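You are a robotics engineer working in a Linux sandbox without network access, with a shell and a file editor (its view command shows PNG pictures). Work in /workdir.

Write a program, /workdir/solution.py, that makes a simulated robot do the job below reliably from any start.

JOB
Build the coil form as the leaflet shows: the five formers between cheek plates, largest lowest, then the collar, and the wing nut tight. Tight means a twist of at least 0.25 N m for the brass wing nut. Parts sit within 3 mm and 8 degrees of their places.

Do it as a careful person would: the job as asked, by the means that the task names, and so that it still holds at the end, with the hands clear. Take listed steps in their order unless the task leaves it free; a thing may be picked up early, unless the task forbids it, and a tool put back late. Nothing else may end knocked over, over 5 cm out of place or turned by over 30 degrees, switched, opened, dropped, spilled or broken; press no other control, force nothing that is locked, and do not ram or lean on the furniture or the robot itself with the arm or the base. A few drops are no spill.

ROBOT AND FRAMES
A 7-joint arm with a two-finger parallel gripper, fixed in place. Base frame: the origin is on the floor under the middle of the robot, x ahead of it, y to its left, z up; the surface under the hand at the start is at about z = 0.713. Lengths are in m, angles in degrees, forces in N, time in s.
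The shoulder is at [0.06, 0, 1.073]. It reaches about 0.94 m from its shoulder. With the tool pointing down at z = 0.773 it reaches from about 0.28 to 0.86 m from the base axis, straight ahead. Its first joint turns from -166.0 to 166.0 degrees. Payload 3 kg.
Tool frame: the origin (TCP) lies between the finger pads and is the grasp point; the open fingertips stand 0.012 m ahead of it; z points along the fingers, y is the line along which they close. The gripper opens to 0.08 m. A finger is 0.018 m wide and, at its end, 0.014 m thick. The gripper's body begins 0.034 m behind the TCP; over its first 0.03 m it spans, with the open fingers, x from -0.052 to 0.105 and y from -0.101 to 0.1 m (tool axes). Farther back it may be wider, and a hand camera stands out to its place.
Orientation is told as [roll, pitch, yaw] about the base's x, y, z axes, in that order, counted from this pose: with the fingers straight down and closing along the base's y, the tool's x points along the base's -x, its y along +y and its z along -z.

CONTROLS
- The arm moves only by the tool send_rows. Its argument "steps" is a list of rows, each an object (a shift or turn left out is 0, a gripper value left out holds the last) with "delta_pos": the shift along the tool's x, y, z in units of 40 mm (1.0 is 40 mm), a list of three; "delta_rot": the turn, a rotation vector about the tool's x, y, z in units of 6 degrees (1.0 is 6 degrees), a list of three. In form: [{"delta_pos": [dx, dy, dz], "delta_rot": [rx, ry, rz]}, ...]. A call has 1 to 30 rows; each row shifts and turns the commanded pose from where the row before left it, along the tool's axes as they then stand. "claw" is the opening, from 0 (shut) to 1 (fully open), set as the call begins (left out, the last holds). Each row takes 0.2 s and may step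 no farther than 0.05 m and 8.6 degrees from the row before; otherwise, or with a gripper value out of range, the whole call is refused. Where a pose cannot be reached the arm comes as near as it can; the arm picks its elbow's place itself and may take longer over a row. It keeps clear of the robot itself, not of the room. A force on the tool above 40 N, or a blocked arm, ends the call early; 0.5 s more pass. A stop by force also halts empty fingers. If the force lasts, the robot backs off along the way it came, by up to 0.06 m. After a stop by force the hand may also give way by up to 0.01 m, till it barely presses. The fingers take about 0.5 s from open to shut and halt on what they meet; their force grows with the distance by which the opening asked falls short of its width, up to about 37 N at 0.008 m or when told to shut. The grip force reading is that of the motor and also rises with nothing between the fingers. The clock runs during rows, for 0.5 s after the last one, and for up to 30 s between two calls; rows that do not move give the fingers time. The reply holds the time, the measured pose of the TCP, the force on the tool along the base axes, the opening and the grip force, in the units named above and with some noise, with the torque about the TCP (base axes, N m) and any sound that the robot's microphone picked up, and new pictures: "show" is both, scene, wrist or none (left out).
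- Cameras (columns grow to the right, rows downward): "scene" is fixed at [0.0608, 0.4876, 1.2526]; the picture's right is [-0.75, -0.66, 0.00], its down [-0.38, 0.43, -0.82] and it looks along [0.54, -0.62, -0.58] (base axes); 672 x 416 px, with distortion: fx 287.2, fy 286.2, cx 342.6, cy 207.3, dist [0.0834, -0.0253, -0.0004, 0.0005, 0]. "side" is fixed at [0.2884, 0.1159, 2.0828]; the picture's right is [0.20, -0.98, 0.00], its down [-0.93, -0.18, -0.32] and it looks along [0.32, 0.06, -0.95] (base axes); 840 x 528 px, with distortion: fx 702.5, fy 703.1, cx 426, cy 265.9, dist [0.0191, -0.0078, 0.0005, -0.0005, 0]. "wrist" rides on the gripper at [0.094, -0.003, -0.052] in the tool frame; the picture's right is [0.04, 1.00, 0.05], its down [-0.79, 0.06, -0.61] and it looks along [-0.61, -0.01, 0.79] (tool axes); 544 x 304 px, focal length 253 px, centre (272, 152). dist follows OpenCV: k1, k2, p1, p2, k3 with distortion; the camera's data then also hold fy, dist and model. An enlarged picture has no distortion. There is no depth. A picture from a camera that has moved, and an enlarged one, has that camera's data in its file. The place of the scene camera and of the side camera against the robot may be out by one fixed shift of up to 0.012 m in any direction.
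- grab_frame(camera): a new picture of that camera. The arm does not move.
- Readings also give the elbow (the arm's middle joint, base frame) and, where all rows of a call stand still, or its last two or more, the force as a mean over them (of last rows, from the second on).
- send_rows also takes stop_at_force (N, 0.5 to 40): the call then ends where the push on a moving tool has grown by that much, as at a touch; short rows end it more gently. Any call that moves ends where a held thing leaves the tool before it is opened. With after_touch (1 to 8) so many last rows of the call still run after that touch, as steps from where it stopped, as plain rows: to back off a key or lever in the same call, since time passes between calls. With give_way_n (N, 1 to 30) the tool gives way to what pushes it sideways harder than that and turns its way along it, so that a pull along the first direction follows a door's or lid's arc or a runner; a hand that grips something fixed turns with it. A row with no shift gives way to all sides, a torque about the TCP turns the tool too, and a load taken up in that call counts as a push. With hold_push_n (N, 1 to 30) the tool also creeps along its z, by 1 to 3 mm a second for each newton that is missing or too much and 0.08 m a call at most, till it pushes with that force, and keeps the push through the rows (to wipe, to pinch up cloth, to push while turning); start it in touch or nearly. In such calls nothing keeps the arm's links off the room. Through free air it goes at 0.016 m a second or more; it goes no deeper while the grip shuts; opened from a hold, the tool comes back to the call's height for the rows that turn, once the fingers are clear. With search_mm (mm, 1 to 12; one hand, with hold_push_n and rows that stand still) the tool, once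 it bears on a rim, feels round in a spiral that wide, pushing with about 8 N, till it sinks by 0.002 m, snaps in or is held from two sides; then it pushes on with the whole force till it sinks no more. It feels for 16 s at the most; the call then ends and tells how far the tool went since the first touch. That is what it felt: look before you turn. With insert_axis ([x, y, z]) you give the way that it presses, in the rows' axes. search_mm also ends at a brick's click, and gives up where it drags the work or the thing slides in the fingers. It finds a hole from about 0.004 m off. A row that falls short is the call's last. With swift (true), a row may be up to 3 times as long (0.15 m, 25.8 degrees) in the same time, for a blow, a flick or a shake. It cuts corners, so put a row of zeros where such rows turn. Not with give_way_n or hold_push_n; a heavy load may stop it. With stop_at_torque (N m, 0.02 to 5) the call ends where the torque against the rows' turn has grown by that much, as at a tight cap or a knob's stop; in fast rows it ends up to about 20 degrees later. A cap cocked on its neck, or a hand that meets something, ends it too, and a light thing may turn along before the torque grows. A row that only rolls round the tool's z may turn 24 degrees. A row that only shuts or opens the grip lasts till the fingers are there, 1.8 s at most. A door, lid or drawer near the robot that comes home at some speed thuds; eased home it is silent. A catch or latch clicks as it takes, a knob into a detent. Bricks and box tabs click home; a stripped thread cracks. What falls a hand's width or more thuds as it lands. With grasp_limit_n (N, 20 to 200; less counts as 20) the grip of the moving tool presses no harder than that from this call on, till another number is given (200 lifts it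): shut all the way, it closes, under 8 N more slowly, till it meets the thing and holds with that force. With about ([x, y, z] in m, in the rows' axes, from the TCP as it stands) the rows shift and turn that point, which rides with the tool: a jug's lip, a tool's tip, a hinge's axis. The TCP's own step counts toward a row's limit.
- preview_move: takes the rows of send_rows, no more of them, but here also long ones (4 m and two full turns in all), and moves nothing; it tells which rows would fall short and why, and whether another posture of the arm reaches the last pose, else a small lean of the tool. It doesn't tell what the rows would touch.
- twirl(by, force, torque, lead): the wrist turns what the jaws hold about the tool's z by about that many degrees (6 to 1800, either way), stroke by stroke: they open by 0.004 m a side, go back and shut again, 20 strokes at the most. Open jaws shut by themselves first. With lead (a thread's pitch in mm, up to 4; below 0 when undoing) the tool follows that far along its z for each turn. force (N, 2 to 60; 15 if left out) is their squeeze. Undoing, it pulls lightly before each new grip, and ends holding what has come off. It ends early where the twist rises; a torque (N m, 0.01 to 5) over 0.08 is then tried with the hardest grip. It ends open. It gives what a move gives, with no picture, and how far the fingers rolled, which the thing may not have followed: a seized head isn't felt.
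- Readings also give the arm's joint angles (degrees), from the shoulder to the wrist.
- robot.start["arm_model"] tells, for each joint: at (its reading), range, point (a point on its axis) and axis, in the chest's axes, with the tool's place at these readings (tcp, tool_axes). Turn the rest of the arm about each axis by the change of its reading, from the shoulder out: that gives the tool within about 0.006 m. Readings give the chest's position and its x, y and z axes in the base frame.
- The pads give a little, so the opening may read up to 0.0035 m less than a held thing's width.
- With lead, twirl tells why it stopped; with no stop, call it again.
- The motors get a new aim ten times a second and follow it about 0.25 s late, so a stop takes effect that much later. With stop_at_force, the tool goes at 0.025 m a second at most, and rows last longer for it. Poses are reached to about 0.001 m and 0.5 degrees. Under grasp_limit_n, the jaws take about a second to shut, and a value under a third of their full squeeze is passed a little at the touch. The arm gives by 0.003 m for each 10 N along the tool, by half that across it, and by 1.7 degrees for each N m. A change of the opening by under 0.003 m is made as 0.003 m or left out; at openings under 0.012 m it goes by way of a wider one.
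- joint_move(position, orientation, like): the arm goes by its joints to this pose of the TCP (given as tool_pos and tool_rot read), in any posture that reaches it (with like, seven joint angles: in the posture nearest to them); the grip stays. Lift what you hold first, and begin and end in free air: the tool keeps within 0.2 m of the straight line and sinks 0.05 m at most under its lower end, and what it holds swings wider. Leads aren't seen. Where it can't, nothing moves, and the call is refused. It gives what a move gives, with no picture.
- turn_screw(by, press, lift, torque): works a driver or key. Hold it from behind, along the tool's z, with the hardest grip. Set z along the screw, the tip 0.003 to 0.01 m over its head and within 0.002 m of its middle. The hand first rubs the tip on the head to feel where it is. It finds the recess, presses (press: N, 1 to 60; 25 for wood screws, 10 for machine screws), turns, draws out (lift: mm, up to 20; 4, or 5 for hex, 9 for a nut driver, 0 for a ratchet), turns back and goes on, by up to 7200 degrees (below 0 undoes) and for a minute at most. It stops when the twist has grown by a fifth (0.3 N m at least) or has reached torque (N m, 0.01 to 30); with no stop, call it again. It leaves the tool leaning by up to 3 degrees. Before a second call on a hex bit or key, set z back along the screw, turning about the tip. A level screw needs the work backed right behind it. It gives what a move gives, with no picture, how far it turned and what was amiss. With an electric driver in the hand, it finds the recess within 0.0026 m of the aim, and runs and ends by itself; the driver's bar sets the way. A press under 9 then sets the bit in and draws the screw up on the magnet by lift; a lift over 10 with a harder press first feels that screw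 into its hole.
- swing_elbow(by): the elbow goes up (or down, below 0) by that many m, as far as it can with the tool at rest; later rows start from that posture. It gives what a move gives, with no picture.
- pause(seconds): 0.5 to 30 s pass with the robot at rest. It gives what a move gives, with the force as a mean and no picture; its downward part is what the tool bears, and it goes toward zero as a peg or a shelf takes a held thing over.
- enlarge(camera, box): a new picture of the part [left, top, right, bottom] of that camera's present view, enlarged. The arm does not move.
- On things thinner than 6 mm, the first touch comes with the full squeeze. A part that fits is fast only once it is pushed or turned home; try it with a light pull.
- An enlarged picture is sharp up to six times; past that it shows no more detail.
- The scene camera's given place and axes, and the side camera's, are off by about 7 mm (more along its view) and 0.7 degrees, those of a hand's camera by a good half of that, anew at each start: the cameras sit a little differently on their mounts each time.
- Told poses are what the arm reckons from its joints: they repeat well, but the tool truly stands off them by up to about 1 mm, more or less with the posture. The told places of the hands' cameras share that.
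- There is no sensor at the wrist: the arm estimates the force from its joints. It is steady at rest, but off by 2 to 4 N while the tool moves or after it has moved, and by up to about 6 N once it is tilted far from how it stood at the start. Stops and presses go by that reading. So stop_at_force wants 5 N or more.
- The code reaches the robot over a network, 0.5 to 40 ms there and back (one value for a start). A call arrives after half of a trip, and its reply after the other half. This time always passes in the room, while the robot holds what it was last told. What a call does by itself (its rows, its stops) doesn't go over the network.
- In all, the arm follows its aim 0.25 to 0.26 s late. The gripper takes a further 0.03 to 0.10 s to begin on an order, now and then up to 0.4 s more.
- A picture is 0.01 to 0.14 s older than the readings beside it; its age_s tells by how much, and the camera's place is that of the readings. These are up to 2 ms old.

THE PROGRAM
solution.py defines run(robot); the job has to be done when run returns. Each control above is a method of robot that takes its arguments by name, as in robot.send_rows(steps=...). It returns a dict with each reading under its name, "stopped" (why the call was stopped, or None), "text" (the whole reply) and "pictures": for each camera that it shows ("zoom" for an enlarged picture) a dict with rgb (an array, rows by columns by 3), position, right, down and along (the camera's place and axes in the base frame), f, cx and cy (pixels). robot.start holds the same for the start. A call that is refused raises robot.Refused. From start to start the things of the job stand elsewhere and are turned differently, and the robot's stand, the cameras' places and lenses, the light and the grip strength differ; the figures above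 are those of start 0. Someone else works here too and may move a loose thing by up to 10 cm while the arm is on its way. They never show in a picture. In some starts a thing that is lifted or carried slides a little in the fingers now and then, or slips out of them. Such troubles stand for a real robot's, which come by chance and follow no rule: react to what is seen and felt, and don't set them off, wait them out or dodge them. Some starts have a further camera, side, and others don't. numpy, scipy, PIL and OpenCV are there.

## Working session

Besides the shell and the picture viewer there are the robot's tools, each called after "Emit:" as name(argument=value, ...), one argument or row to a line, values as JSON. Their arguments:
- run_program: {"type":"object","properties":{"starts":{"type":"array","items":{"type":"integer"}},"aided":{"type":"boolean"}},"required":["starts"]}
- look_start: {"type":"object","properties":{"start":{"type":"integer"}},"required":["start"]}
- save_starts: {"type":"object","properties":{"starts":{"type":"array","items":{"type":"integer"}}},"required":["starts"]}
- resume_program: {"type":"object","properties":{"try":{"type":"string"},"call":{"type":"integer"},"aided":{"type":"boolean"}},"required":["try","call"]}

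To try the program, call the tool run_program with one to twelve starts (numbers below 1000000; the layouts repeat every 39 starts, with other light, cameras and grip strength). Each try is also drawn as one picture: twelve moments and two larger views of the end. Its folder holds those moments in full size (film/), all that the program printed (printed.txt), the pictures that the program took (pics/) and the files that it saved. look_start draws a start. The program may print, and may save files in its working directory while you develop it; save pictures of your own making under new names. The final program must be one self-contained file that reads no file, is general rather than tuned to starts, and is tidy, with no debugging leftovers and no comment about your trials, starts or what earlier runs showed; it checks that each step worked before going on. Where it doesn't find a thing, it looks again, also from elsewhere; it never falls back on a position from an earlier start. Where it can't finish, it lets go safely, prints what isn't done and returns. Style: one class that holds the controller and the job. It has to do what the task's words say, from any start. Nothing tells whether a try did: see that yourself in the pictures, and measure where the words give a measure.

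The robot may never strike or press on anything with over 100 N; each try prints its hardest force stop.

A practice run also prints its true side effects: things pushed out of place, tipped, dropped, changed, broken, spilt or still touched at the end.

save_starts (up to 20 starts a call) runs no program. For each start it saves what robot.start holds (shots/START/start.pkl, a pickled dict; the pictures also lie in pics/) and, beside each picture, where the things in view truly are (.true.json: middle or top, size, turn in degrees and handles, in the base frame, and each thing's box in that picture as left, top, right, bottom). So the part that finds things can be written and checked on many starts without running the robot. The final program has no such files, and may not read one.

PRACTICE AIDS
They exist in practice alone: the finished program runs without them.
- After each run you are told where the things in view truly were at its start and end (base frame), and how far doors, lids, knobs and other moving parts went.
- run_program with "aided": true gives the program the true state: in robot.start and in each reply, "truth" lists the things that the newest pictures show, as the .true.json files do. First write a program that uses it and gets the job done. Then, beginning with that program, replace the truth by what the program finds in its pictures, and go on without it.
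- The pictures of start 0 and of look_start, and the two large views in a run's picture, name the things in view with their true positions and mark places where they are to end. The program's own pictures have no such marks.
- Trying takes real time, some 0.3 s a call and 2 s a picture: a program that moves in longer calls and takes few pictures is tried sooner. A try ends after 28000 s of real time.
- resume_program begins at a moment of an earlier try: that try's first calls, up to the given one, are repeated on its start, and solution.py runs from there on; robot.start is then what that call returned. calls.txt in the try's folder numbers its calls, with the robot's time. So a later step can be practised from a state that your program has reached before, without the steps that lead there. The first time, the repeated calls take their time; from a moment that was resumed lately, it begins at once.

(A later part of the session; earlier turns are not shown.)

```bash
cd /workdir && wc -l src/*.py dev/wrap.py && cat src/c_job.py
```

```text
  233 src/a_geometry.py
  230 src/b_vision.py
  793 src/c_job.py
   79 dev/wrap.py
 1335 total


STATIONS = [  # to view the arbor from: heading, lean, roll; place beyond, beside and over the stud
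    (180, 5, 0, -0.04, 0, 0.15), (180, 0, 0, -0.03, 0.1, 0.11), (180, 0, 0, -0.03, -0.1, 0.11),
    (180, 0, -25, -0.02, -0.07, 0.06), (180, 0, 25, -0.02, 0.07, 0.06), (180, 25, 0, 0, 0, 0.05),
    (180, -15, 0, -0.08, 0, 0.04), (270, 0, 0, 0, 0, 0.07), (180, 0, 0, 0, 0, 0.07),
    (90, 25, 0, 0, 0, 0.05), (90, 0, 0, 0, 0, 0.07), (10, 0, 0, 0, 0, 0.07)]
START_TWIST = -115  # the wrist's twist at the start of a stroke on the nut
LEAD = 1.25 * MM  # how far the nut goes down in one turn
TIGHT = 0.5  # N m; well over what is asked, since the torque reads roughly


class CoilFormBuilder:
    """Moves the arm, finds the kit with the hand's camera and stacks it on the arbor.

    A step that does not work raises RuntimeError, and the part is then tried afresh.
    """

    def __init__(self, robot):
        self.robot = robot
        self.reading = robot.start
        self.aim = self.tool()
        self.shoulder = np.add(robot.start["chest position"], robot.start["arm_model"]["point"][1])
        self.lens = make_view(robot.start["pictures"]["wrist"])
        self.bracket = inverse(self.aim) @ self.lens["told"]  # the camera in the tool, as told
        self.mount = np.eye(4)  # by how much it truly sits off that
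        self.bench = self.shoulder[2] - 0.36  # a first guess at its height
        self.scale = 1.0
        self.shapes = kit_shapes(self.scale)
        self.arbor = None
        self.loose = []  # the parts still lying about, each with its kind and pose
        self.last_seen = {}  # where to begin looking for a kind of part that has gone
        self.stack = []  # the kinds on the arbor, lowest first
        self.astray = False  # whether a part has left the hand and not been seen since
        self.nut = None  # the nut's pose, once it is on the stud
        self.held = None  # the part in the hand; its "grip" is its pose in the tool's frame

    # ------------------------------------------------------------ moving

    def tool(self):
        axes = Rotation.from_euler("xyz", self.reading["tool_rot"], degrees=True).as_matrix()
        return frame(axes @ np.diag([-1, 1, -1]), self.reading["tool_pos"])

    def bearing(self, pose):
        x, y = pose[:2, 3] - self.shoulder[:2]
        return np.degrees(np.arctan2(y, x))

    def strain(self, *poses):
        """0 for easy poses, rising towards the arm's limits; from 1 on they are out of reach."""
        worst = 0.0
        for pose in poses:
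            stretch, swivel, bend, twist = posture(pose, self.shoulder)
            twist = abs(twist + 45) + swivel * np.clip((20 - bend) / 20, 0, 1)
            worst = max(worst, (stretch - 0.685) / 0.03, (0.3 - stretch) / 0.07, (swivel - 70) / 35,
                        min(0.8, (24 - bend) / 20), (-10 - bend) / 15, (twist - 140) / 20)
        return worst

    def rows(self, start, goal, stride, swing):
        """Rows from pose to pose that keep within reach and turn the way the wrist can go."""
        first, last = posture(start, self.shoulder), posture(goal, self.shoulder)
        able = self.bearing(goal) - self.bearing(start) - last[3] + first[3]
        if apart(start, goal) < 0.1 and abs(yaw_of(goal @ inverse(start))) < 20:
            able = 0
        spin = able + (yaw_of(goal) - yaw_of(start) - able + 180) % 360 - 180
        rest = rotation_vector(inverse(spun(start, spin)) @ goal)
        ends = np.array([start[:3, 3], goal[:3, 3]]) - self.shoulder
        nearest = min(0.38, *np.hypot(ends[:, 0], ends[:, 1]))

        def on_the_way(share):
            point = ends[0] + share * (ends[1] - ends[0])
            point[:2] *= max(1, nearest / np.hypot(*point[:2]))
            pose = frame((spun(start, spin * share) @ turn(*rest * share))[:3, :3], point + self.shoulder)
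            return self.drawn_in(pose, max(0.707, first[0], last[0]) + 0.001)

        least = max(np.linalg.norm(ends[1] - ends[0]) / stride, (abs(spin) + np.linalg.norm(rest)) / swing)
        for count in itertools.count(int(least) + 1):
            poses = [on_the_way(share) for share in np.linspace(0, 1, count + 1)]
            steps = [inverse(before) @ after for before, after in zip(poses, poses[1:])]
            if max(np.linalg.norm(step[:3, 3]) for step in steps) < 0.045:
                return [{"delta_pos": (step[:3, 3] / 0.04).tolist(),
                         "delta_rot": (rotation_vector(step) / 6).tolist()} for step in steps]

    def advance(self, *goals, stride=0.035, swing=8.0, **options):
        """Goes through the poses in turn; False if a touch or a twist ended the move early."""
        rows = []
        for start, goal in zip((self.aim,) + goals, goals):
            rows += self.rows(start, goal, stride, swing) + [{}]
        for first in range(0, len(rows), 30):
            self.reading = self.robot.send_rows(steps=rows[first:first + 30], **options)
            if self.reading["stopped"]:
                break
        miss = inverse(goals[-1]) @ self.tool()
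        arrived = not self.reading["stopped"]
        if arrived:
            self.aim = goals[-1] @ frame(turn(*rotation_vector(miss) / 4)[:3, :3], miss[:3, 3] / 4)
        else:
            self.aim = self.tool()
        if self.held and self.reading["grip_width"] < self.held["width"] - 0.006:
            raise RuntimeError(f"the {self.held['kind']} slipped out of the fingers")
        if arrived and (np.linalg.norm(miss[:3, 3]) > 0.008 or tilt_of(miss) > 3):
            self.aim = self.tool()
            raise RuntimeError("the arm fell short of its aim")
        return arrived

    def move(self, *goals, **options):
        if not self.advance(*goals, **options):
            raise RuntimeError(f"the arm was stopped: {self.reading['stopped']}")

    def settle(self, goal):
        """Goes to a nearby pose as exactly as the arm can."""
        for _ in range(5):
            self.move(goal)
            miss = inverse(goal) @ self.tool()
            if apart(goal, self.tool()) < 0.5 * MM and np.linalg.norm(rotation_vector(miss)) < 0.5:
                return

    def touch(self, goal, force=7.0):
        """Goes slowly towards a pose; True if something was met on the way."""
        return not self.advance(goal, stride=0.005, stop_at_force=force)

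    def raised(self, pose):
        """The pose, lifted so that the hand and what it holds pass over the arbor."""
        if self.arbor is None:
            return pose
        bottom = lowest(hand_shape(80), pose)
        if self.held:
            bottom = min(bottom, lowest(self.shapes[self.held["kind"]], pose @ self.held["grip"]))
        return shift(z=max(0, self.on_arbor(STUD_TOP)[2, 3] + 0.025 - bottom)) @ pose

    def beside(self, pose, ahead, left):
        """The pose shifted away from the robot and to the left, as the robot sees it."""
        return shift(*carry(turn(z=self.bearing(pose)), [ahead, left, 0])) @ pose

    def drawn_in(self, pose, stretch=0.707):
        """The pose, brought nearer as far as the arm's length asks."""
        while posture(pose, self.shoulder)[0] > stretch:
            pose = self.beside(pose, -0.002, 0)
        return pose

    def travel(self, goal, **options):
        """Goes up and across to over a pose, and keeps the elbow high."""
        self.move(self.raised(self.aim), self.raised(goal), **options)
        if abs(self.reading["joint angles"][2]) > 25:
            self.reading = self.robot.swing_elbow(by=0.2)

    def jaws(self, opening):
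        self.reading = self.robot.send_rows(steps=[{}] * 3, claw=float(np.clip(opening / 0.08, 0, 1)))

    # ------------------------------------------------------------ looking

    def look(self, points=None, margin=0.0):
        """A picture from the hand's camera, enlarged round some points if they are given."""
        if points is None:
            picture = self.robot.grab_frame(camera="wrist")["pictures"]["wrist"]
        else:
            size = np.array(self.lens["image"].shape[1::-1], float)
            spread = box((-margin, margin), (-margin, margin), (0,))
            pixels = project(dict(self.lens, camera=self.tool() @ self.bracket @ self.mount),
                             (points[:, None] + spread).reshape(-1, 3)).clip(0, size)
            half = size / 2 * np.clip((np.ptp(pixels, axis=0) / size).max(), 1 / 6, 1)
            middle = ((pixels.min(0) + pixels.max(0)) / 2).clip(half, size - half)
            bounds = np.concatenate([middle - half, middle + half]).tolist()
            picture = self.robot.enlarge(camera="wrist", box=bounds)["pictures"]["zoom"]
        view = make_view(picture)
        view["camera"] = view["told"] @ self.mount
        fingers = hand_shape(round(self.reading["grip_width"] / MM))["solids"][:4]
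        view["covers"] = [({"solids": fingers}, self.tool())]
        return view

    def look_at(self, kind, pose, margin):
        return self.look(carry(pose, self.shapes[kind]["corners"]), margin)

    def overlook(self, spot):
        """Takes the camera to where it has a good view of a spot and its surroundings."""
        poses = []
        for lean, distance in itertools.product((15, 8, 0, -10), (0.33, 0.4)):
            pose = hand_pose(self.bearing(spot) + 180, lean)
            pose[:3, 3] = spot[:3, 3] - carry(pose @ self.bracket, [0, 0, distance])
            poses.append(self.raised(pose))
        pose = self.drawn_in(min(poses, key=lambda pose: max(0.5, self.strain(pose))))
        self.travel(pose, **({} if self.held else {"claw": 1.0}))

    def on_arbor(self, height):
        return self.arbor @ shift(z=height * MM * self.scale)

    def seat(self, index):
        """Where the part with this number in the order belongs."""
        below = sum(self.shapes[kind]["corners"][:, 2].max() for kind in ORDER[:index])
        return self.on_arbor(FLANGE_TOP) @ shift(z=below)

    def stacked(self):
        return [(self.shapes[kind], self.seat(index)) for index, kind in enumerate(self.stack)]

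    # ------------------------------------------------------------ the arbor

    def spot_arbor(self, guess, half, heights=(0,)):
        """Looks round a guess for the arbor's base, or for its top plate; gives its pose or None."""
        kind, mark = ARBOR, np.eye(4)
        if self.stack:
            kind = PLATE
            mark = inverse(self.arbor) @ self.seat(min(10, (len(self.stack) - 1) // 2 * 2))
        wide, best = self.look(), (0.5, None)
        places = [place for z in heights for place in
                  match(self.shapes[kind], shift(z=z) @ guess @ mark, wide, half, range(-90, 90, 5), 0.0025, 3)]
        for score, pose in sorted(places, key=lambda place: -place[0])[:4]:
            if score > 0.22 and best[0] < 0.65:
                pose = pose @ inverse(mark)
                score, pose = fit(self.shapes[ARBOR], pose, [self.view_base(pose, 0.025)],
                                  height=50, reaches=(10, 6, 4, 2, 1))
                best = max(best, (score, upright(pose)), key=lambda found: found[0])
        return best[1]

    def view_base(self, arbor, margin):
        return self.view_arbor(arbor, outline(150, 110, 0, 20), margin)

    def view_stud(self, margin):
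        return self.view_arbor(self.arbor, box((-8, 8), (-8, 8), (110, STUD_TOP)), margin)

    def view_arbor(self, arbor, corners, margin):
        """A close picture of a part of the arbor, knowing what hides it."""
        view = self.look(carry(arbor, corners * MM * self.scale), margin)
        view["covers"] += [(shape, arbor @ inverse(self.arbor) @ seat) for shape, seat in self.stacked()]
        if self.held:
            view["covers"].append((self.shapes[self.held["kind"]], self.tool() @ self.held["grip"]))
        return view

    def find_arbor(self):
        """Looks along the bench from high up till the arbor is seen."""
        here = self.bearing(self.aim)
        bearings = sorted(range(-60, 121, 30), key=lambda bearing: abs(bearing - here) + abs(bearing - 30))
        for radius, bearing in itertools.product((0.47, 0.6), bearings):
            outward = shift(*self.shoulder[:2], self.bench) @ turn(z=bearing)
            self.travel(outward @ shift(radius, 0, 0.34) @ hand_pose(180, 5), claw=1.0)
            pose = self.spot_arbor(outward @ shift(radius + 0.12), 0.3, np.arange(-2, 3) * 0.022)
            if pose is not None:
                return pose
        raise RuntimeError("the arbor was not found")

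    def calibrate(self):
        """Views the arbor from all round, to learn its place, the kit's size and how the camera sits."""
        self.mount, self.scale, self.shapes = np.eye(4), 1.0, kit_shapes(1.0)
        first = self.find_arbor()
        corners = outline(0.15, 0.11, 0, 0.02)
        unsure = np.array([4, 4, 6, 0.5, 0.5, 0.5, 200, 200, 10, 20, 6])
        expected = np.r_[np.zeros(8), (self.bench - first[2, 3]) / MM, 0, 0]
        sightings, views = [], []

        def prior(values):
            return (values - expected) / unsure

        def adopt(values):
            self.mount, self.scale = nudged(np.eye(4), values[:6]), 1 + values[10] / 100
            self.arbor = nudged(first, np.r_[values[6:9], 0, 0, values[9]])
            return self.arbor @ frame(np.eye(3) * self.scale)

        def discord(values):
            sized = adopt(values)
            return np.ravel([carry(inverse(told @ self.mount) @ sized, corners) - self.scale * seen
                             for told, seen in sightings])

        def reconcile(pose):
            told = self.tool() @ self.bracket
            sightings.append((told, carry(inverse(told @ self.mount) @ pose, corners * self.scale) / self.scale))
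            values = least_squares(lambda v: np.r_[discord(v) / 0.005, prior(v)], expected).x
            if abs(discord(values)).max() > 0.014:
                raise RuntimeError("the arbor moved while it was being measured")
            self.shapes = kit_shapes(self.scale)
            return values

        def outlines(values):
            sized = adopt(values)
            return [(dict(view, camera=view["told"] @ self.mount), kit_shapes(1.0)[ARBOR], sized) for view in views]

        values, misses = reconcile(first), 0
        for heading, lean, roll, *offset in STATIONS:
            top = shift(*self.on_arbor(STUD_TOP)[:3, 3]) @ turn(z=self.bearing(self.arbor))
            station = self.drawn_in(self.raised(top @ shift(*offset) @ hand_pose(heading, lean, roll)))
            if self.strain(station) < 1:
                self.travel(station)
                pose = self.spot_arbor(self.arbor, 0.045)
                misses = misses + 1 if pose is None else 0
                if misses > 1:
                    raise RuntimeError("the arbor was lost from view while it was being measured")
                if pose is not None:
                    values = reconcile(pose)
                    views += [self.view_base(self.arbor, 0.01), self.view_stud(0.012)]
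< truncated lines 293-498 >
            self.move(shift(z=0.001) @ self.aim)

    def grasp(self, thing, tool, width, opening):
        """Grips a part and lifts it a little."""
        self.close_in(thing, tool, opening)
        grip = inverse(self.tool()) @ thing["pose"]
        grip[1, 3] = 0
        self.jaws(0)
        if abs(self.reading["grip_width"] + 0.001 - width) > 0.0028:
            self.jaws(opening)
            raise RuntimeError(f"the fingers did not close on the {thing['kind']}")
        self.forget(thing)
        self.held = dict(thing, grip=grip, width=width, opening=opening)
        if self.touch(shift(z=0.025) @ self.aim, 12):
            raise RuntimeError(f"the {thing['kind']} did not come up freely")

    def choose(self, kind):
        """Finds the handiest part of a kind, and checks on it and its neighbours from above."""
        self.search(kind)
        thing = min(self.known(kind),
                    key=lambda thing: (apart(thing["pose"], self.arbor) > 0.09, self.plan_grip(thing)[0]))
        self.survey(thing["pose"], kind)
        if not any(thing is other for other in self.loose):
            raise RuntimeError(f"the {kind} is not where it was")
        return thing

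    def fetch(self, kind):
        """Picks up a part of a kind, first righting it or drawing it near if it lies badly."""
        for _ in range(4):
            thing = self.choose(kind)
            cost, *way = self.plan_grip(thing)
            if cost < np.inf:
                return self.grasp(thing, *way)
            if kind == NUT and tilt_of(thing["pose"]) > 45:
                self.tip_nut(thing)
            else:
                self.draw_near(thing)
        raise RuntimeError(f"the {kind} cannot be gripped as it lies")

    def plan_drag(self, thing):
        """How to slide a part to where it can be gripped: (cost, tool in its frame, its new pose)."""
        kind, pose = thing["kind"], thing["pose"]
        best, obstacles = (np.inf, None, None), self.obstacles(pose, thing)
        # A plate must stay on its battens.
        spins, pulls = ((0, 15, 30), (0, 7)) if kind == PLATE else ((0, 20, 40), (0, 12, 25, 40))
        for spin, pull in itertools.product({way * spin for spin in spins for way in (1, -1)}, pulls):
            goal = spun(self.beside(pose, -pull * MM, 0), spin)
            tools = [hand_pose(self.bearing(pose) - yaw_of(pose) + heading, lean) @ shift(0.009, 0, -0.012)
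                     for heading in range(-45, 46, 15) for lean in (20, 30, 40)]
            tools = [shift(z=self.shapes[kind]["corners"][:, 2].max()) @ tool for tool in tools]
            tool = min(tools, key=lambda tool: self.strain(pose @ tool, goal @ tool))
            strain = self.strain(pose @ tool, goal @ tool)
            crowding = max(0.0, 0.003 - gap((self.shapes[kind], goal), obstacles))
            cost = strain + abs(spin) / 60 + pull / 60 + crowding * 400
            if strain < 1 and cost < best[0]:
                cost += self.plan_grip(thing, goal)[0]
                best = min(best, (cost, tool, goal), key=lambda plan: plan[0])
        return best

    def draw_near(self, thing):
        """Slides and turns a part that is out of the fingers' reach, with their tips on its top."""
        cost, tool, goal = self.plan_drag(thing)
        if cost == np.inf:
            raise RuntimeError(f"the {thing['kind']} is out of reach")
        start = thing["pose"] @ tool
        self.travel(self.drawn_in(self.raised(start)), claw=0.25)
        if self.touch(shift(z=0.008) @ start, 12) or not self.touch(shift(z=-0.006) @ start):
            raise RuntimeError(f"the top of the {thing['kind']} is not where it was seen")
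        press = shift(z=self.aim[2, 3] - start[2, 3] - 0.002)
        self.move(press @ start, press @ goal @ tool, shift(z=0.01) @ goal @ tool, stride=0.004, swing=3)
        thing["pose"] = goal

    def tip_nut(self, nut):
        """Takes a lying nut by the tips of its wings and tips it towards its foot, on a clear spot."""
        shape, pose = self.shapes[NUT], nut["pose"]
        tilt, size = tilt_of(pose), MM * self.scale
        wings = shift(*carry(pose, [0, 0, 15 * size])) @ turn(z=np.degrees(np.arctan2(pose[1, 2], pose[0, 2])))
        clear = np.mean([self.last_seen[kind][:2, 3] for kind in FORMERS], 0)
        plans = []
        # Let go at a tilt of 30 degrees it falls on its foot; at 85 it lies ready for another go.
        for side, lean, left in itertools.product((1, -1), (-12, 5, 25, 50), (30, 85)):
            if -13 < lean + side * (tilt - left) < 52:
                tool = upright(wings, lowest(shape, pose) + 0.0012 + tip_depth(lean)) @ hand_pose(90 - 90 * side, lean)
                tool = inverse(pose) @ tool
                for heading in range(0, 360, 30):
                    tipped = shift(*clear) @ turn(z=heading) @ turn(y=left - tilt) @ inverse(wings) @ pose
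                    tipped = shift(z=self.on_arbor(BOARD_TOP)[2, 3] - lowest(shape, tipped)) @ tipped
                    strains = self.strain(pose @ tool), self.strain(tipped @ tool)
                    plans.append((sum(strains) + 5 * (max(strains) >= 1) + left / 40, tool, tipped))
        _, tool, tipped = min(plans, key=lambda plan: plan[0])
        self.grasp(nut, tool, 45 * size, 45 * size + 0.014)
        self.put_down(tipped)

    def put_down(self, pose):
        """Sets the held part down at a pose and lets go."""
        tool = pose @ inverse(self.held["grip"])
        self.travel(self.drawn_in(self.raised(tool)))
        if not self.touch(shift(z=0.02) @ tool, 10):
            self.touch(shift(z=-0.002) @ tool, 6)
        self.last_seen[self.held["kind"]] = pose
        self.let_go(self.held["opening"])
        self.move(shift(z=0.03) @ self.aim)

    def measure_grip(self):
        """Sees how the part now lies between the fingers."""
        pose = self.inspect(self.held["kind"], self.tool() @ self.held["grip"], 0.008, 0)
        if pose is None:
            raise RuntimeError(f"the {self.held['kind']} is not seen in the fingers")
        self.held["grip"] = inverse(self.tool()) @ pose

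    def let_go(self, opening):
        self.held = None
        self.jaws(opening)

    # ------------------------------------------------------------ stacking

    def line_up(self):
        """Holds the part exactly over the stud; gives the tool's pose with the part in its seat."""
        seat = inverse(self.arbor) @ self.seat_for(self.held["kind"], self.held["grip"])[1]
        self.check_arbor(seat @ inverse(self.held["grip"]))
        seat = self.arbor @ seat
        depth = self.on_arbor(STUD_TOP)[2, 3] - seat[2, 3]
        self.move(self.raised(seat @ inverse(self.held["grip"])))
        self.measure_grip()
        self.settle(shift(z=depth + 0.004) @ seat @ inverse(self.held["grip"]))
        return seat @ inverse(self.held["grip"])

    def thread_on(self):
        """Lowers the part down the post as far as the hand can follow, and lets go."""
        kind, seated = self.held["kind"], self.line_up()
        goal = shift(z=max(0.0005, self.release_height(self.held["grip"]))) @ seated
        if kind in SLABS:
            self.pass_shoulder(goal)
        for _ in range(3):
            goal[:2, 3] = self.tool()[:2, 3]
            if not self.touch(goal, 8) or self.aim[2, 3] < goal[2, 3] + 0.005:
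                break
            if kind == COLLAR:
                raise RuntimeError("the collar did not go over the stud")
        self.let_go(self.held["width"] + 0.012)
        self.astray = True
        self.move(self.raised(self.aim))
        if not self.accept(kind):
            raise RuntimeError(f"the {kind} is not in its seat")

    def pass_shoulder(self, deepest):
        """Eases the part over the top of the post, wriggling it if it catches there."""
        def down_to(height):
            sink = self.on_arbor(height)[2, 3] - (deepest @ self.held["grip"])[2, 3]
            return shift(z=max(0.0, sink)) @ deepest

        if self.touch(down_to(SHOULDER + 5), 8):
            raise RuntimeError(f"the {self.held['kind']} did not go over the stud")
        goal = down_to(SHOULDER - 3)
        part = goal @ self.held["grip"]
        self.move(goal, stride=0.002)
        for radius in (0.8, 1.5, None):
            self.measure_grip()
            pose = self.tool() @ self.held["grip"]
            if pose[2, 3] < part[2, 3] + 0.002 and tilt_of(pose) < 3:
                return
            if radius and tilt_of(pose) < 3:
                ring = [nudged(part, radius * np.array([np.cos(a), np.sin(a), 0, 0, 0, 1.5 * np.sin(2 * a)]))
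                        for a in np.radians(range(0, 360, 45))]
                self.move(*[pose @ inverse(part) @ goal for pose in ring], goal)
        raise RuntimeError(f"the {self.held['kind']} did not go over the post")

    def accept(self, kind):
        """Counts a part as stacked if it is seen in its seat."""
        seat = self.seat(len(self.stack))
        pose = self.inspect(kind, seat, 0.004, 0)
        if pose is None or np.linalg.norm(pose[:3, 3] - seat[:3, 3]) > 0.003:
            return False
        self.stack.append(kind)
        self.astray = False
        return True

    def trace_part(self, kind):
        """Finds a part that has left the hand: in its seat, caught on the arbor or on the bench."""
        self.check_arbor(inverse(self.arbor) @ self.on_arbor(STUD_TOP + 40)
                         @ hand_pose(self.bearing(self.arbor) - yaw_of(self.arbor) + 180, 10))
        if kind != NUT and self.accept(kind):
            return
        for height in (SHOULDER + 2, STUD_TOP):
            pose = self.inspect(kind, self.on_arbor(height), 0.008, 90)
            if pose is not None and pose[2, 3] > self.seat(len(self.stack))[2, 3]:
                self.loose.append({"kind": kind, "pose": pose})
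                break
        else:
            self.search(kind, len(self.known(kind)) + self.missing()[kind])
        self.astray = False

    # ------------------------------------------------------------ the wing nut

    def screwed(self, tool, degrees):
        """A pose carried round the stud and down its thread."""
        return self.arbor @ shift(z=-LEAD * degrees / 360) @ turn(z=-degrees) @ inverse(self.arbor) @ tool

    def start_nut(self):
        """Sets the nut on the stud and turns it till a light pull shows that the thread holds it."""
        if not self.touch(self.line_up(), 6):
            raise RuntimeError("the wing nut missed the stud")
        start = self.aim
        for _ in range(3):
            self.move(*[self.screwed(shift(z=-0.002) @ start, angle) for angle in range(0, 201, 50)])
            before = self.tool()
            self.move(shift(z=0.0025) @ before)
            if self.tool()[2, 3] < before[2, 3] + 0.0015:
                self.let_go(0.06)
                self.stack.append(NUT)
                return
            self.move(*[self.screwed(shift(z=0.001) @ start, angle) for angle in (100, 0)])
        raise RuntimeError("the wing nut did not take the thread")

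    def regrip_nut(self):
        """Winds the open hand back, sees how the nut stands and grips its hub; gives its pose."""
        hub = shift(z=0.003 + tip_depth(0)) @ DOWN
        nut = self.on_arbor(STUD_TOP - 4) if self.nut is None else self.nut
        ready = self.seat_for(NUT, inverse(hub))[1]
        ready = shift(z=nut[2, 3] - ready[2, 3]) @ ready
        if apart(self.aim, nut) > 0.005:
            self.travel(ready @ hub, claw=0.75)
        self.move(shift(z=max(0.0, nut[2, 3] + 0.045 - self.aim[2, 3])) @ self.aim, shift(z=0.03) @ ready @ hub)
        self.stack.pop()
        seen = self.inspect(NUT, ready, 0.006, 90)
        self.stack.append(NUT)
        if seen is None:
            raise RuntimeError("the wing nut is not seen on the stud")
        eye = (self.tool() @ self.bracket @ self.mount)
        rise = (seen[2, 3] - eye[2, 3]) * apart(eye, nut) / apart(eye, seen) + eye[2, 3] - nut[2, 3]
        ready = shift(z=rise) @ spun(ready, yaw_of(inverse(ready) @ seen))
        nut = min((ready, spun(ready, 180)), key=lambda pose: abs(posture(pose @ hub, self.shoulder)[3] + 90))
        self.settle(shift(z=0.012) @ nut @ hub)
        if self.touch(nut @ hub):
            self.move(shift(z=0.0015) @ self.aim)
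        self.jaws(0)
        if abs(self.reading["grip_width"] - 0.017 * self.scale) > 0.003:
            self.jaws(0.06)
            raise RuntimeError("the fingers did not close on the wing nut's hub")
        self.nut = nut

    def tighten(self):
        """Runs the nut down stroke by stroke, till it sits on the collar and resists firmly."""
        for _ in range(40):
            self.regrip_nut()
            stroke = 70 - posture(self.aim, self.shoulder)[3]
            near = self.nut[2, 3] < self.seat(len(ORDER) - 1)[2, 3] + 0.003
            twists = []
            if not self.advance(self.screwed(self.aim, stroke), swing=6 if near else 12, stop_at_torque=0.35):
                while len(twists) < 12 and sum(twists[-3:]) < 3 * TIGHT:
                    self.move(self.screwed(self.aim, 2))
                    twists.append(self.reading["ft_torque"][2])
            self.jaws(0.06)
            if sum(twists[-3:]) >= 3 * TIGHT:
                if not near:
                    raise RuntimeError("the wing nut jams before it is down")
                return
        raise RuntimeError("the wing nut does not get tight")

    # ------------------------------------------------------------ the job

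    def recover(self):
        """Gets the hand clear after a step that did not work."""
        if self.held and self.reading["grip_width"] < self.held["width"] - 0.006:
            self.last_seen[self.held["kind"]] = self.tool()
            self.held, self.astray = None, True
        self.advance(self.raised(self.aim))

    def persist(self, step, *arguments):
        """Runs a step, and runs it afresh a few times if it does not work."""
        for tries_left in range(5, -1, -1):
            try:
                return step(*arguments)
            except RuntimeError as trouble:
                if not tries_left:
                    raise
                print(f"Trying again: {trouble}.")
                self.recover()

    def add(self, index):
        """Puts the part with this number in the order on the arbor."""
        kind = ORDER[index]
        if self.astray:
            self.trace_part(kind)
        if len(self.stack) > index:
            return
        if self.held and self.seat_for(kind, self.held["grip"])[0] >= 1:
            self.put_down(self.held["pose"])
        if not self.held:
            self.fetch(kind)
        if kind == NUT:
            self.start_nut()
        else:
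            self.thread_on()

    def build(self):
        self.persist(self.calibrate)
        for index in range(len(ORDER)):
            self.persist(self.add, index)
        self.persist(self.tighten)
        self.overlook(self.arbor)
```

```bash
cd /workdir && cat src/a_geometry.py src/b_vision.py
```

```text
"""Builds the coil form: plates and formers on the arbor, then the collar and the wing nut."""
import collections
import functools
import itertools

import cv2
import numpy as np
from scipy.optimize import least_squares
from scipy.spatial import ConvexHull
from scipy.spatial.transform import Rotation

MM = 0.001
UP = np.array([0.0, 0.0, 1.0])


# ---------------------------------------------------------------- poses, as 4 x 4 matrices

def frame(axes=np.eye(3), origin=(0, 0, 0)):
    pose = np.eye(4)
    pose[:3, :3], pose[:3, 3] = axes, origin
    return pose


def shift(x=0.0, y=0.0, z=0.0):
    return frame(origin=(x, y, z))


def turn(x=0.0, y=0.0, z=0.0):
    """A turn by a rotation vector in degrees."""
    return frame(cv2.Rodrigues(np.radians([float(x), float(y), float(z)]))[0])


def inverse(pose):
    return np.linalg.inv(pose)


def carry(pose, points):
    return np.asarray(points) @ pose[:3, :3].T + pose[:3, 3]


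def rotation_vector(pose):
    return Rotation.from_matrix(pose[:3, :3]).as_rotvec(degrees=True)


def yaw_of(pose):
    return np.degrees(np.arctan2(-pose[0, 1], pose[1, 1]))


def tilt_of(pose):
    return np.degrees(np.arccos(np.clip(pose[2, 2], -1, 1)))


def spun(pose, degrees):
    """The pose turned about the vertical through its own origin."""
    return frame((turn(z=degrees) @ pose)[:3, :3], pose[:3, 3])


def upright(pose, z=None):
    """The pose without its tilt, and at another height if one is given."""
    return shift(*pose[:2, 3], pose[2, 3] if z is None else z) @ turn(z=yaw_of(pose))


def apart(a, b):
    """Level distance between two poses."""
    return np.hypot(*(a[:2, 3] - b[:2, 3]))


def unit(vectors):
    return vectors / np.maximum(np.linalg.norm(vectors, axis=-1, keepdims=True), 1e-12)


# ---------------------------------------------------------------- shapes

def outline(length, width, radius, z):
    """The corners of a level rectangle with rounded corners."""
    arc = np.linspace(0, np.pi / 2, 9 if radius else 1)
    corners = []
    for quarter, (sx, sy) in enumerate([(1, 1), (-1, 1), (-1, -1), (1, -1)]):
        for angle in arc + quarter * np.pi / 2:
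            corners.append((sx * (length / 2 - radius) + radius * np.cos(angle),
                            sy * (width / 2 - radius) + radius * np.sin(angle), z))
    return np.array(corners)


def circle(diameter, z):
    return outline(diameter, diameter, diameter / 2, z)


def box(x, y, z):
    return np.array(list(itertools.product(x, y, z)), float)


def faces_of(corners):
    """The planes that bound the convex hull of some corners."""
    return np.unique(ConvexHull(corners).equations.round(7), axis=0)


def build_shape(solids, rims, scale, spacing):
    """A union of convex solids, given by their corners in mm, with rims drawn on level faces.

    Each sample of its edges holds a point, the piece of edge it stands for and the normals
    of the two faces that meet there. A rim comes with 1 if it faces up and -1 if down.
    """
    solids = [np.vstack(corners) * MM * scale for corners in solids]
    lines = []
    for corners in solids:
        hull = ConvexHull(corners)
        for face, (triangle, neighbours) in enumerate(zip(hull.simplices, hull.neighbors)):
            for k, other in enumerate(neighbours):
                first, second = hull.equations[[face, other], :3]
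                if other > face and first @ second < 0.9999:
                    lines.append((*corners[np.delete(triangle, k)], first, second))
    for rim, facing in rims:
        rim = rim * MM * scale
        lines += [(a, b, facing * UP, 0 * UP) for a, b in zip(rim, np.roll(rim, 1, 0))]
    edges = []
    for a, b, first, second in lines:
        count = int(np.ceil(np.linalg.norm(b - a) / (spacing * MM * scale) - 1e-6))
        edges += [(a + (b - a) * (k + 0.5) / count, (b - a) / count, first, second)
                  for k in range(count)]
    corners = np.vstack(solids)
    return {"edges": np.array(edges), "solids": [faces_of(c) for c in solids],
            "corners": corners, "width": 2 * np.linalg.norm(corners[:, :2], axis=1).max()}


def hidden(faces, points, eye, margin):
    """Which points a convex solid, grown by a margin, hides from the eye."""
    near = points @ faces[:, :3].T + faces[:, 3] - margin
    slope = near - (faces[:, :3] @ eye + faces[:, 3] - margin)
    crossing = near / np.where(slope == 0, 1e-12, slope)
    enters = np.where(slope >= 0, crossing, 0).max(1)
    leaves = np.where(slope < 0, crossing, 1).min(1)
    return np.maximum(enters, 0) < np.minimum(leaves, 1)


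def seen_edges(shape, pose, eye, covers=()):
    """The outline and the creases that the eye sees: points and pieces, in the shape's frame."""
    points, pieces, first, second = shape["edges"].transpose(1, 0, 2)
    local_eye = carry(inverse(pose), eye)
    sight = local_eye - points
    one, two = (first * sight).sum(1) > 0, (second * sight).sum(1) > 0
    drawn = (one != two) | (one & ((first * second).sum(1) < 0.85))
    points, pieces = points[drawn], pieces[drawn]
    seen = np.ones(len(points), bool)
    for faces in shape["solids"]:
        seen &= ~hidden(faces, points, local_eye, -0.03 * MM)
    for cover, place in covers:
        back = inverse(place)
        for faces in cover["solids"]:
            seen &= ~hidden(faces, carry(back @ pose, points), carry(back, eye), 0.7 * MM)
    return points[seen], pieces[seen]


# ---------------------------------------------------------------- pictures

def make_view(picture):
    """A picture together with the pose of its camera as told."""
    axes = np.column_stack([picture["right"], picture["down"], picture["along"]])
    told = frame(Rotation.from_matrix(axes).as_matrix(), picture["position"])
    image = cv2.GaussianBlur(np.asarray(picture["rgb"], np.float32), (0, 0), 0.7)
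    return dict(picture, told=told, camera=told, image=image, covers=[])


def project(view, points):
    local = (np.asarray(points) - view["camera"][:3, 3]) @ view["camera"][:3, :3]
    depth = np.maximum(local[..., 2], 1e-3)
    x, y = local[..., 0] / depth, local[..., 1] / depth
    if "dist" in view:
        square = np.minimum(x * x + y * y, 2.5)
        gain = 1 + view["dist"][0] * square + view["dist"][1] * square ** 2
        x, y = x * gain, y * gain
    return np.stack([view["cx"] - 0.5 + view["f"] * x,
                     view["cy"] - 0.5 + view.get("fy", view["f"]) * y], -1)


def in_picture(view, pixels, border=3):
    rows, columns = view["image"].shape[:2]
    return ((pixels >= border) & (pixels < [columns - border, rows - border])).all(-1)


def sample(view, pixels):
    pixels = pixels.astype(np.float32)
    return cv2.remap(view["image"], pixels[..., 0], pixels[..., 1], cv2.INTER_LINEAR,
                     borderMode=cv2.BORDER_REPLICATE)


def trace(view, shape, pose, reach):
    """Looks across each expected edge, as far as reach, for the edge in the picture.

    Returns the shape's points, where they were found, the edges' normals, the size of a
    pixel there, how clear each find is (0 to 1) and the length it stands for.
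    """
    points, pieces = seen_edges(shape, pose, view["camera"][:3, 3], view["covers"])
    inside = in_picture(view, project(view, carry(pose, points)))
    points, pieces = points[inside], pieces[inside]
    if len(points) < 2:
        return None
    pixels = project(view, carry(pose, points))
    along = project(view, carry(pose, points + pieces)) - pixels
    size = carry(inverse(view["camera"]) @ pose, points)[:, 2] / view["f"]
    length = np.linalg.norm(along, axis=1) * size
    along = unit(along)
    normal = along[:, ::-1] * [-1, 1]
    span = np.maximum(reach / size, 1.5)[:, None]
    steps = np.arange(-np.ceil(span.max()) - 2, np.ceil(span.max()) + 2.1, 0.5)
    line = pixels[:, None] + steps[:, None] * normal[:, None]
    profile = np.mean([sample(view, line + k * along[:, None]) for k in (-3, -1.5, 0, 1.5, 3)], 0)
    slope = np.linalg.norm(profile[:, 2:] - profile[:, :-2], axis=2)
    before, peak, after, steps = slope[:, :-2], slope[:, 1:-1], slope[:, 2:], steps[2:-2]
    clear = ((peak > before) & (peak >= after) & (abs(steps) <= span)) * peak ** 2 / (peak ** 2 + 16)
    best = np.arange(len(points)), (clear * np.exp(-(steps / span) ** 2)).argmax(1)
    offset = steps + 0.25 * (before - after) / np.minimum(before - 2 * peak + after, -1e-6)
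    found = pixels + np.where(clear > 0, offset, 0)[best][:, None] * normal
    return points, found, normal, size, clear[best], length


def adjust(sightings, values, reaches, prior):
    """Varies the values till the (view, shape, pose) triples they give lie on the edges seen."""
    for reach in np.multiply(reaches, MM):
        traces = [trace(*sighting, reach) for sighting in sightings(values)]

        def misfit(trial):
            errors = [prior(trial)]
            for (view, _, pose), edge in zip(sightings(trial), traces):
                if edge is not None:
                    points, found, normal, size, clear, length = edge
                    off = ((project(view, carry(pose, points)) - found) * normal).sum(1) * size
                    off /= np.maximum(reach / 4, size / 3)
                    errors.append(np.sign(off) * np.sqrt(np.log1p(off ** 2) * clear * length / (4 * MM)))
            return np.concatenate(errors)

        values = least_squares(misfit, values, max_nfev=6).x
    return values


def edge_field(image):
    """The direction of the colour edge at each pixel, as a doubled angle of length 0 to 1."""
    across = cv2.Sobel(image, cv2.CV_32F, 1, 0, scale=1 / 8)
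    down = cv2.Sobel(image, cv2.CV_32F, 0, 1, scale=1 / 8)
    xx, yy, xy = [cv2.GaussianBlur((a * b).sum(2), (0, 0), 1.0)
                  for a, b in [(across, across), (down, down), (across, down)]]
    grain = 2 + 2 * np.median(xx + yy)
    return np.dstack([yy - xx, -2 * xy]) / (xx + yy + grain)[..., None]


def doubled(pieces):
    """Pieces of edge as doubled angles, keeping their lengths."""
    x, y = pieces.T
    return np.column_stack([x * x - y * y, 2 * x * y]) / np.maximum(np.hypot(x, y), 1e-12)[:, None]


def agreement(shape, pose, views):
    """How well the edges in the pictures bear out a shape at this pose, from 0 to 1."""
    agreed, expected = 0.0, 1e-9
    for view in views:
        if "field" not in view:
            view["field"] = edge_field(view["image"])
        points, pieces = seen_edges(shape, pose, view["camera"][:3, 3], view["covers"])
        pixels = project(view, carry(pose, points))
        inside = in_picture(view, pixels)
        along = doubled(project(view, carry(pose, points + pieces)) - pixels)[inside]
        columns, rows = np.rint(pixels[inside]).astype(int).T
        agreed += (view["field"][rows, columns] * along).sum()
        expected += np.linalg.norm(along, axis=1).sum()
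    return agreed / max(expected, 150)


def coloured(image, colour):
    """Where a picture has a colour, given as a range of hue and a range of saturation."""
    hue, saturation, _ = cv2.split(cv2.cvtColor(image / 255, cv2.COLOR_RGB2HSV))
    hue_from, hue_to, palest, richest = colour
    return ((hue - hue_from) % 360 <= hue_to - hue_from) & (saturation >= palest) & (saturation <= richest)


def match(shape, pose, view, half, yaws, step, count=1):
    """Slides and spins a shape over a level square round a pose; gives the best (score, pose)."""
    overhead = pose[:3, 3] + 100 * UP
    top = seen_edges(shape, pose, overhead)[0]
    level = np.median(carry(pose, top)[:, 2])
    top = top[np.linalg.norm(top[:, :2], axis=1) > 0.17 * shape["width"]]
    eye = view["camera"][:3, 3] if half < 0.05 else overhead
    rim, span = int((shape["width"] / 2 + 0.012) / step), int(half / step)
    ticks = np.arange(-rim - span, rim + span + 1) * step
    x, y = np.meshgrid(ticks + pose[0, 3], ticks + pose[1, 3])
    pixels = project(view, np.dstack([x, y, np.full_like(x, level)]))
    blur = 0.35 * step * view["f"] / np.linalg.norm(view["camera"][:3, 3] - pose[:3, 3])
    plan = sample({"image": cv2.GaussianBlur(view["image"], (0, 0), blur)}, pixels)
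    field = np.dstack([edge_field(plan), coloured(plan, shape["colour"]) - 1.0])
    field = np.where(in_picture(view, pixels)[..., None], field, [0, 0, -0.5]).astype(np.float32)

    def flat(points):
        cast = eye + (points - eye) * ((level - eye[2]) / (points[:, 2:] - eye[2]))
        return (cast - pose[:3, 3])[:, :2] / step + rim

    scores = []
    for yaw in yaws:
        placed = spun(pose, yaw)
        points, pieces = seen_edges(shape, placed, eye)
        cells = flat(carry(placed, points))
        along = doubled(flat(carry(placed, points + pieces)) - cells)
        used = (abs(carry(placed, points)[:, 2] - level) < 0.017) & (abs(cells - rim) < rim).all(1)
        cells, along = cells[used], along[used]
        face = flat(carry(placed, top * [0.75, 0.75, 1])).clip(0, 2 * rim)
        template = np.zeros((2 * rim + 1, 2 * rim + 1, 3), np.float32)
        np.add.at(template[..., :2], tuple(np.rint(cells).astype(int).T[::-1]),
                  along / np.linalg.norm(along, axis=1).sum())
        np.add.at(template[..., 2], tuple(np.rint(face).astype(int).T[::-1]), 0.5 / len(face))
        scores.append(cv2.matchTemplate(field, template, cv2.TM_CCORR))
    best, which, places = np.max(scores, 0), np.argmax(scores, 0), []
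    for _ in range(count):
        row, column = np.unravel_index(best.argmax(), best.shape)
        offset = shift((column - span) * step, (row - span) * step)
        places.append((best[row, column], offset @ spun(pose, yaws[which[row, column]])))
        cv2.circle(best, (int(column), int(row)), int(shape["width"] / 4 / step), -1, -1)
    return places


def nudged(pose, values):
    """The pose shifted (mm) and turned about its origin (degrees), in the base's axes."""
    return frame((turn(*values[3:6]) @ pose)[:3, :3], pose[:3, 3] + values[:3] * MM)


def fit(shape, pose, views, tilt=0.1, height=8.0, reaches=(3, 1.5, 0.8, 0.5)):
    """Refines a pose whose tilt (degrees) and height (mm) are about that unsure."""
    unsure = np.array([20, 20, height, tilt, tilt, 20])
    values = adjust(lambda v: [(view, shape, nudged(pose, v)) for view in views],
                    np.zeros(6), reaches, lambda v: v / unsure)
    pose = nudged(pose, values)
    return agreement(shape, pose, views), pose


def face_colours(shape, pose, view):
    """The colours that the picture shows between a part's outline and its hole."""
    points = seen_edges(shape, pose, view["camera"][:3, 3], view["covers"])[0]
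    points = points[np.linalg.norm(points[:, :2], axis=1) > 0.19 * shape["width"]]
    pixels = project(view, carry(pose, points * [0.75, 0.75, 1]))
    return sample(view, pixels[None, in_picture(view, pixels)])


def locate(shape, pose, view, half, yaws):
    """Finds a part near a pose, at that height and tilt unless others fit clearly better."""
    score, pose = match(shape, pose, view, half, yaws, 0.0007)[0]
    if score < 0.15:
        return 0.0, pose
    score, pose = fit(shape, pose, [view], tilt=0.03, height=0.03)
    for tilt in (0.03, 15):
        freer = fit(shape, pose, [view], tilt, reaches=(5, 3, 1.5, 0.8, 0.5))
        if freer[0] > score + 0.04:
            score, pose = freer
    if score > 0.5 and coloured(face_colours(shape, pose, view), shape["colour"]).mean() < 0.3:
        return 0.0, pose
    return score, pose


# ---------------------------------------------------------------- the kit, in mm at its usual size

SLABS = {  # length, width, radius of the corners, thickness
    "cheek plate": (108, 56, 16.3, 5),
    "red former": (92, 44, 19.2, 14),
    "yellow former": (82, 40, 17.3, 14),
    "green former": (72, 36, 15.2, 14),
    "blue former": (62, 32, 13.2, 14),
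    "white former": (52, 28, 11.2, 14),
}
PLATE, *FORMERS = SLABS
COLLAR, NUT, ARBOR = "collar", "wing nut", "arbor"
ORDER = [kind for former in FORMERS for kind in (PLATE, former)] + [PLATE, COLLAR, NUT]
COLOURS = {  # hue from, hue to, least and most saturation
    PLATE: (-25, 36, 0.12, 1), "red former": (-18, 20, 0.35, 1), "yellow former": (30, 72, 0.25, 1),
    "green former": (90, 170, 0.18, 1), "blue former": (185, 245, 0.25, 1),
    "white former": (0, 360, 0, 0.55), COLLAR: (0, 360, 0, 0.55), NUT: (12, 70, 0.25, 1),
    ARBOR: (95, 205, 0.07, 0.75),
}
FLANGE_TOP, SHOULDER, STUD_TOP = 30, 126.4, 148.8  # heights on the arbor
BOARD_TOP, BATTEN_TOP = 9, 19  # heights over the bench at which the parts are laid out
NUT_RESTS = (0, 90, 124)  # the nut's tilt on its foot, on its side and on its wings
WING = [(7, 1.7), (12.5, 3), (19.6, 9.6), (22.5, 13.8), (21.4, 19.4), (19, 22), (13.4, 21), (7, 11.3)]


@functools.cache
def kit_shapes(scale):
    """The shape of each thing: x runs along it and the origin is the middle of its underside."""
    shapes = {}
    for kind, (length, width, radius, height) in SLABS.items():
        body = [outline(length, width, radius, z) for z in (0, height)]
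        shapes[kind] = build_shape([body], [(outline(16.6, 10.6, 0, height), 1)], scale, 2)
    shapes[COLLAR] = build_shape([[circle(32, 0.4), circle(32, 10.2), circle(30.4, 11)]],
                                 [(circle(10.3, 11), 1)], scale, 1.6)
    wings = [[(side * x, y, z) for x, z in WING for y in (-1.8, 1.8)] for side in (1, -1)]
    shapes[NUT] = build_shape([[circle(17.8, 0.2), circle(17.8, 12)]] + wings,
                              [(circle(8.9, 12), 1), (circle(8.9, 0.2), -1)], scale, 1.2)
    shapes[ARBOR] = build_shape([
        [outline(143.7 + 6 * np.cos(a), 103.7 + 6 * np.cos(a), 0, 12.6 + side * (6 + 3 * np.sin(a)))
         for a in np.radians([0, 30, 60, 90]) for side in (1, -1)],
        [circle(43.8, 21.6), circle(43.8, FLANGE_TOP - 0.7), circle(42.3, FLANGE_TOP)],
        [outline(16, 10, 0, FLANGE_TOP), outline(16, 10, 0, SHOULDER), outline(10.6, 5.4, 0, 129.4)],
        [circle(8, SHOULDER), circle(8, STUD_TOP - 1.3), circle(6.1, STUD_TOP)]], [], scale, 2)
    return {kind: dict(shape, colour=COLOURS[kind]) for kind, shape in shapes.items()}


# ---------------------------------------------------------------- the hand, in mm in the tool's frame

DOWN = frame(np.diag([1.0, -1.0, -1.0]))  # fingers down, the camera towards x


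@functools.cache
def hand_shape(opening):
    """Fingers at an opening in whole mm, then body, cable box, camera, its bracket and wrist."""
    solids = []
    for side in (1, -1):
        def across(near, far):
            return side * (opening / 2 + near), side * (opening / 2 + far)
        solids += [[box((-9, 9), across(0, 14), (-6.5, 12))],
                   [box((-10.5, 10.5), across(7, 15), (-6.5,)),
                    box((-10.5, 10.5), across(10, 26.5), (-27, -36))]]
    solids += [[box((-21, 21), (-105, 105), (-33,)), box((-33, 33), (-108, 108), (-90, -104))],
               [box((-56, -20), (-40, 40), (-54, -104))],
               [box((72, 125), (-35, 35), (-33, -95))],
               [box((20, 110), (-20, 20), (-80, -104))],
               [circle(116, -100), circle(116, -290)]]
    return build_shape(solids, [], 1, 8)


def hand_pose(heading, lean=0.0, roll=0.0):
    """The camera's side faces the heading; lean lifts the camera, roll lifts a finger."""
    return turn(z=heading) @ turn(x=roll) @ turn(y=-lean) @ DOWN


def tip_depth(lean):
    """How far the fingers' lowest corner lies under the tool's origin."""
    return 0.012 * np.cos(np.radians(lean)) + 0.009 * abs(np.sin(np.radians(lean)))


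def gap(one, others):
    """The least distance from a (shape, pose) to other such pairs; below 0 where they overlap."""
    least = 1.0
    for other in others:
        for (shape, pose), (solid, place) in [(one, other), (other, one)]:
            points = carry(inverse(place) @ pose, shape["edges"][:, 0])
            for faces in solid["solids"]:
                least = min(least, (points @ faces[:, :3].T + faces[:, 3]).max(1).min())
    return least


def lowest(shape, pose):
    return carry(pose, shape["corners"])[:, 2].min()


def posture(pose, shoulder):
    """With the elbow up: the arm's stretch, and the wrist's swivel, bend and twist in degrees."""
    upper, lower, crank, offset, hand = 0.3266, 0.3928, np.radians(12.1), 0.088, 0.207
    x, y, z = pose[:3, :3].T
    twist = np.radians(np.arange(-225, 135, 2.0))[:, None]
    outward, hinge = y * np.sin(twist) - x * np.cos(twist), x * np.sin(twist) + y * np.cos(twist)
    wrist = pose[:3, 3] - hand * z - offset * outward - shoulder
    stretch, ahead = np.linalg.norm(wrist, axis=1), unit(wrist * [1, 1, 0])
    fold = np.arccos(np.minimum(1, (stretch ** 2 + lower ** 2 - upper ** 2) / (2 * stretch * lower)))
    pitch = (np.arcsin(wrist[:, 2] / stretch) - fold - crank)[:, None]
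    forearm = ahead * np.cos(pitch) + UP * np.sin(pitch)
    swivel = np.arccos((ahead[:, 0] * hinge[:, 1] - ahead[:, 1] * hinge[:, 0]).clip(-1, 1))
    best = (30 * abs((hinge * forearm).sum(1)) + swivel).argmin()
    bend = np.arctan2(forearm[best] @ outward[best], forearm[best] @ z)
    return stretch[best], *np.degrees([swivel[best], bend, twist[best, 0]])
```

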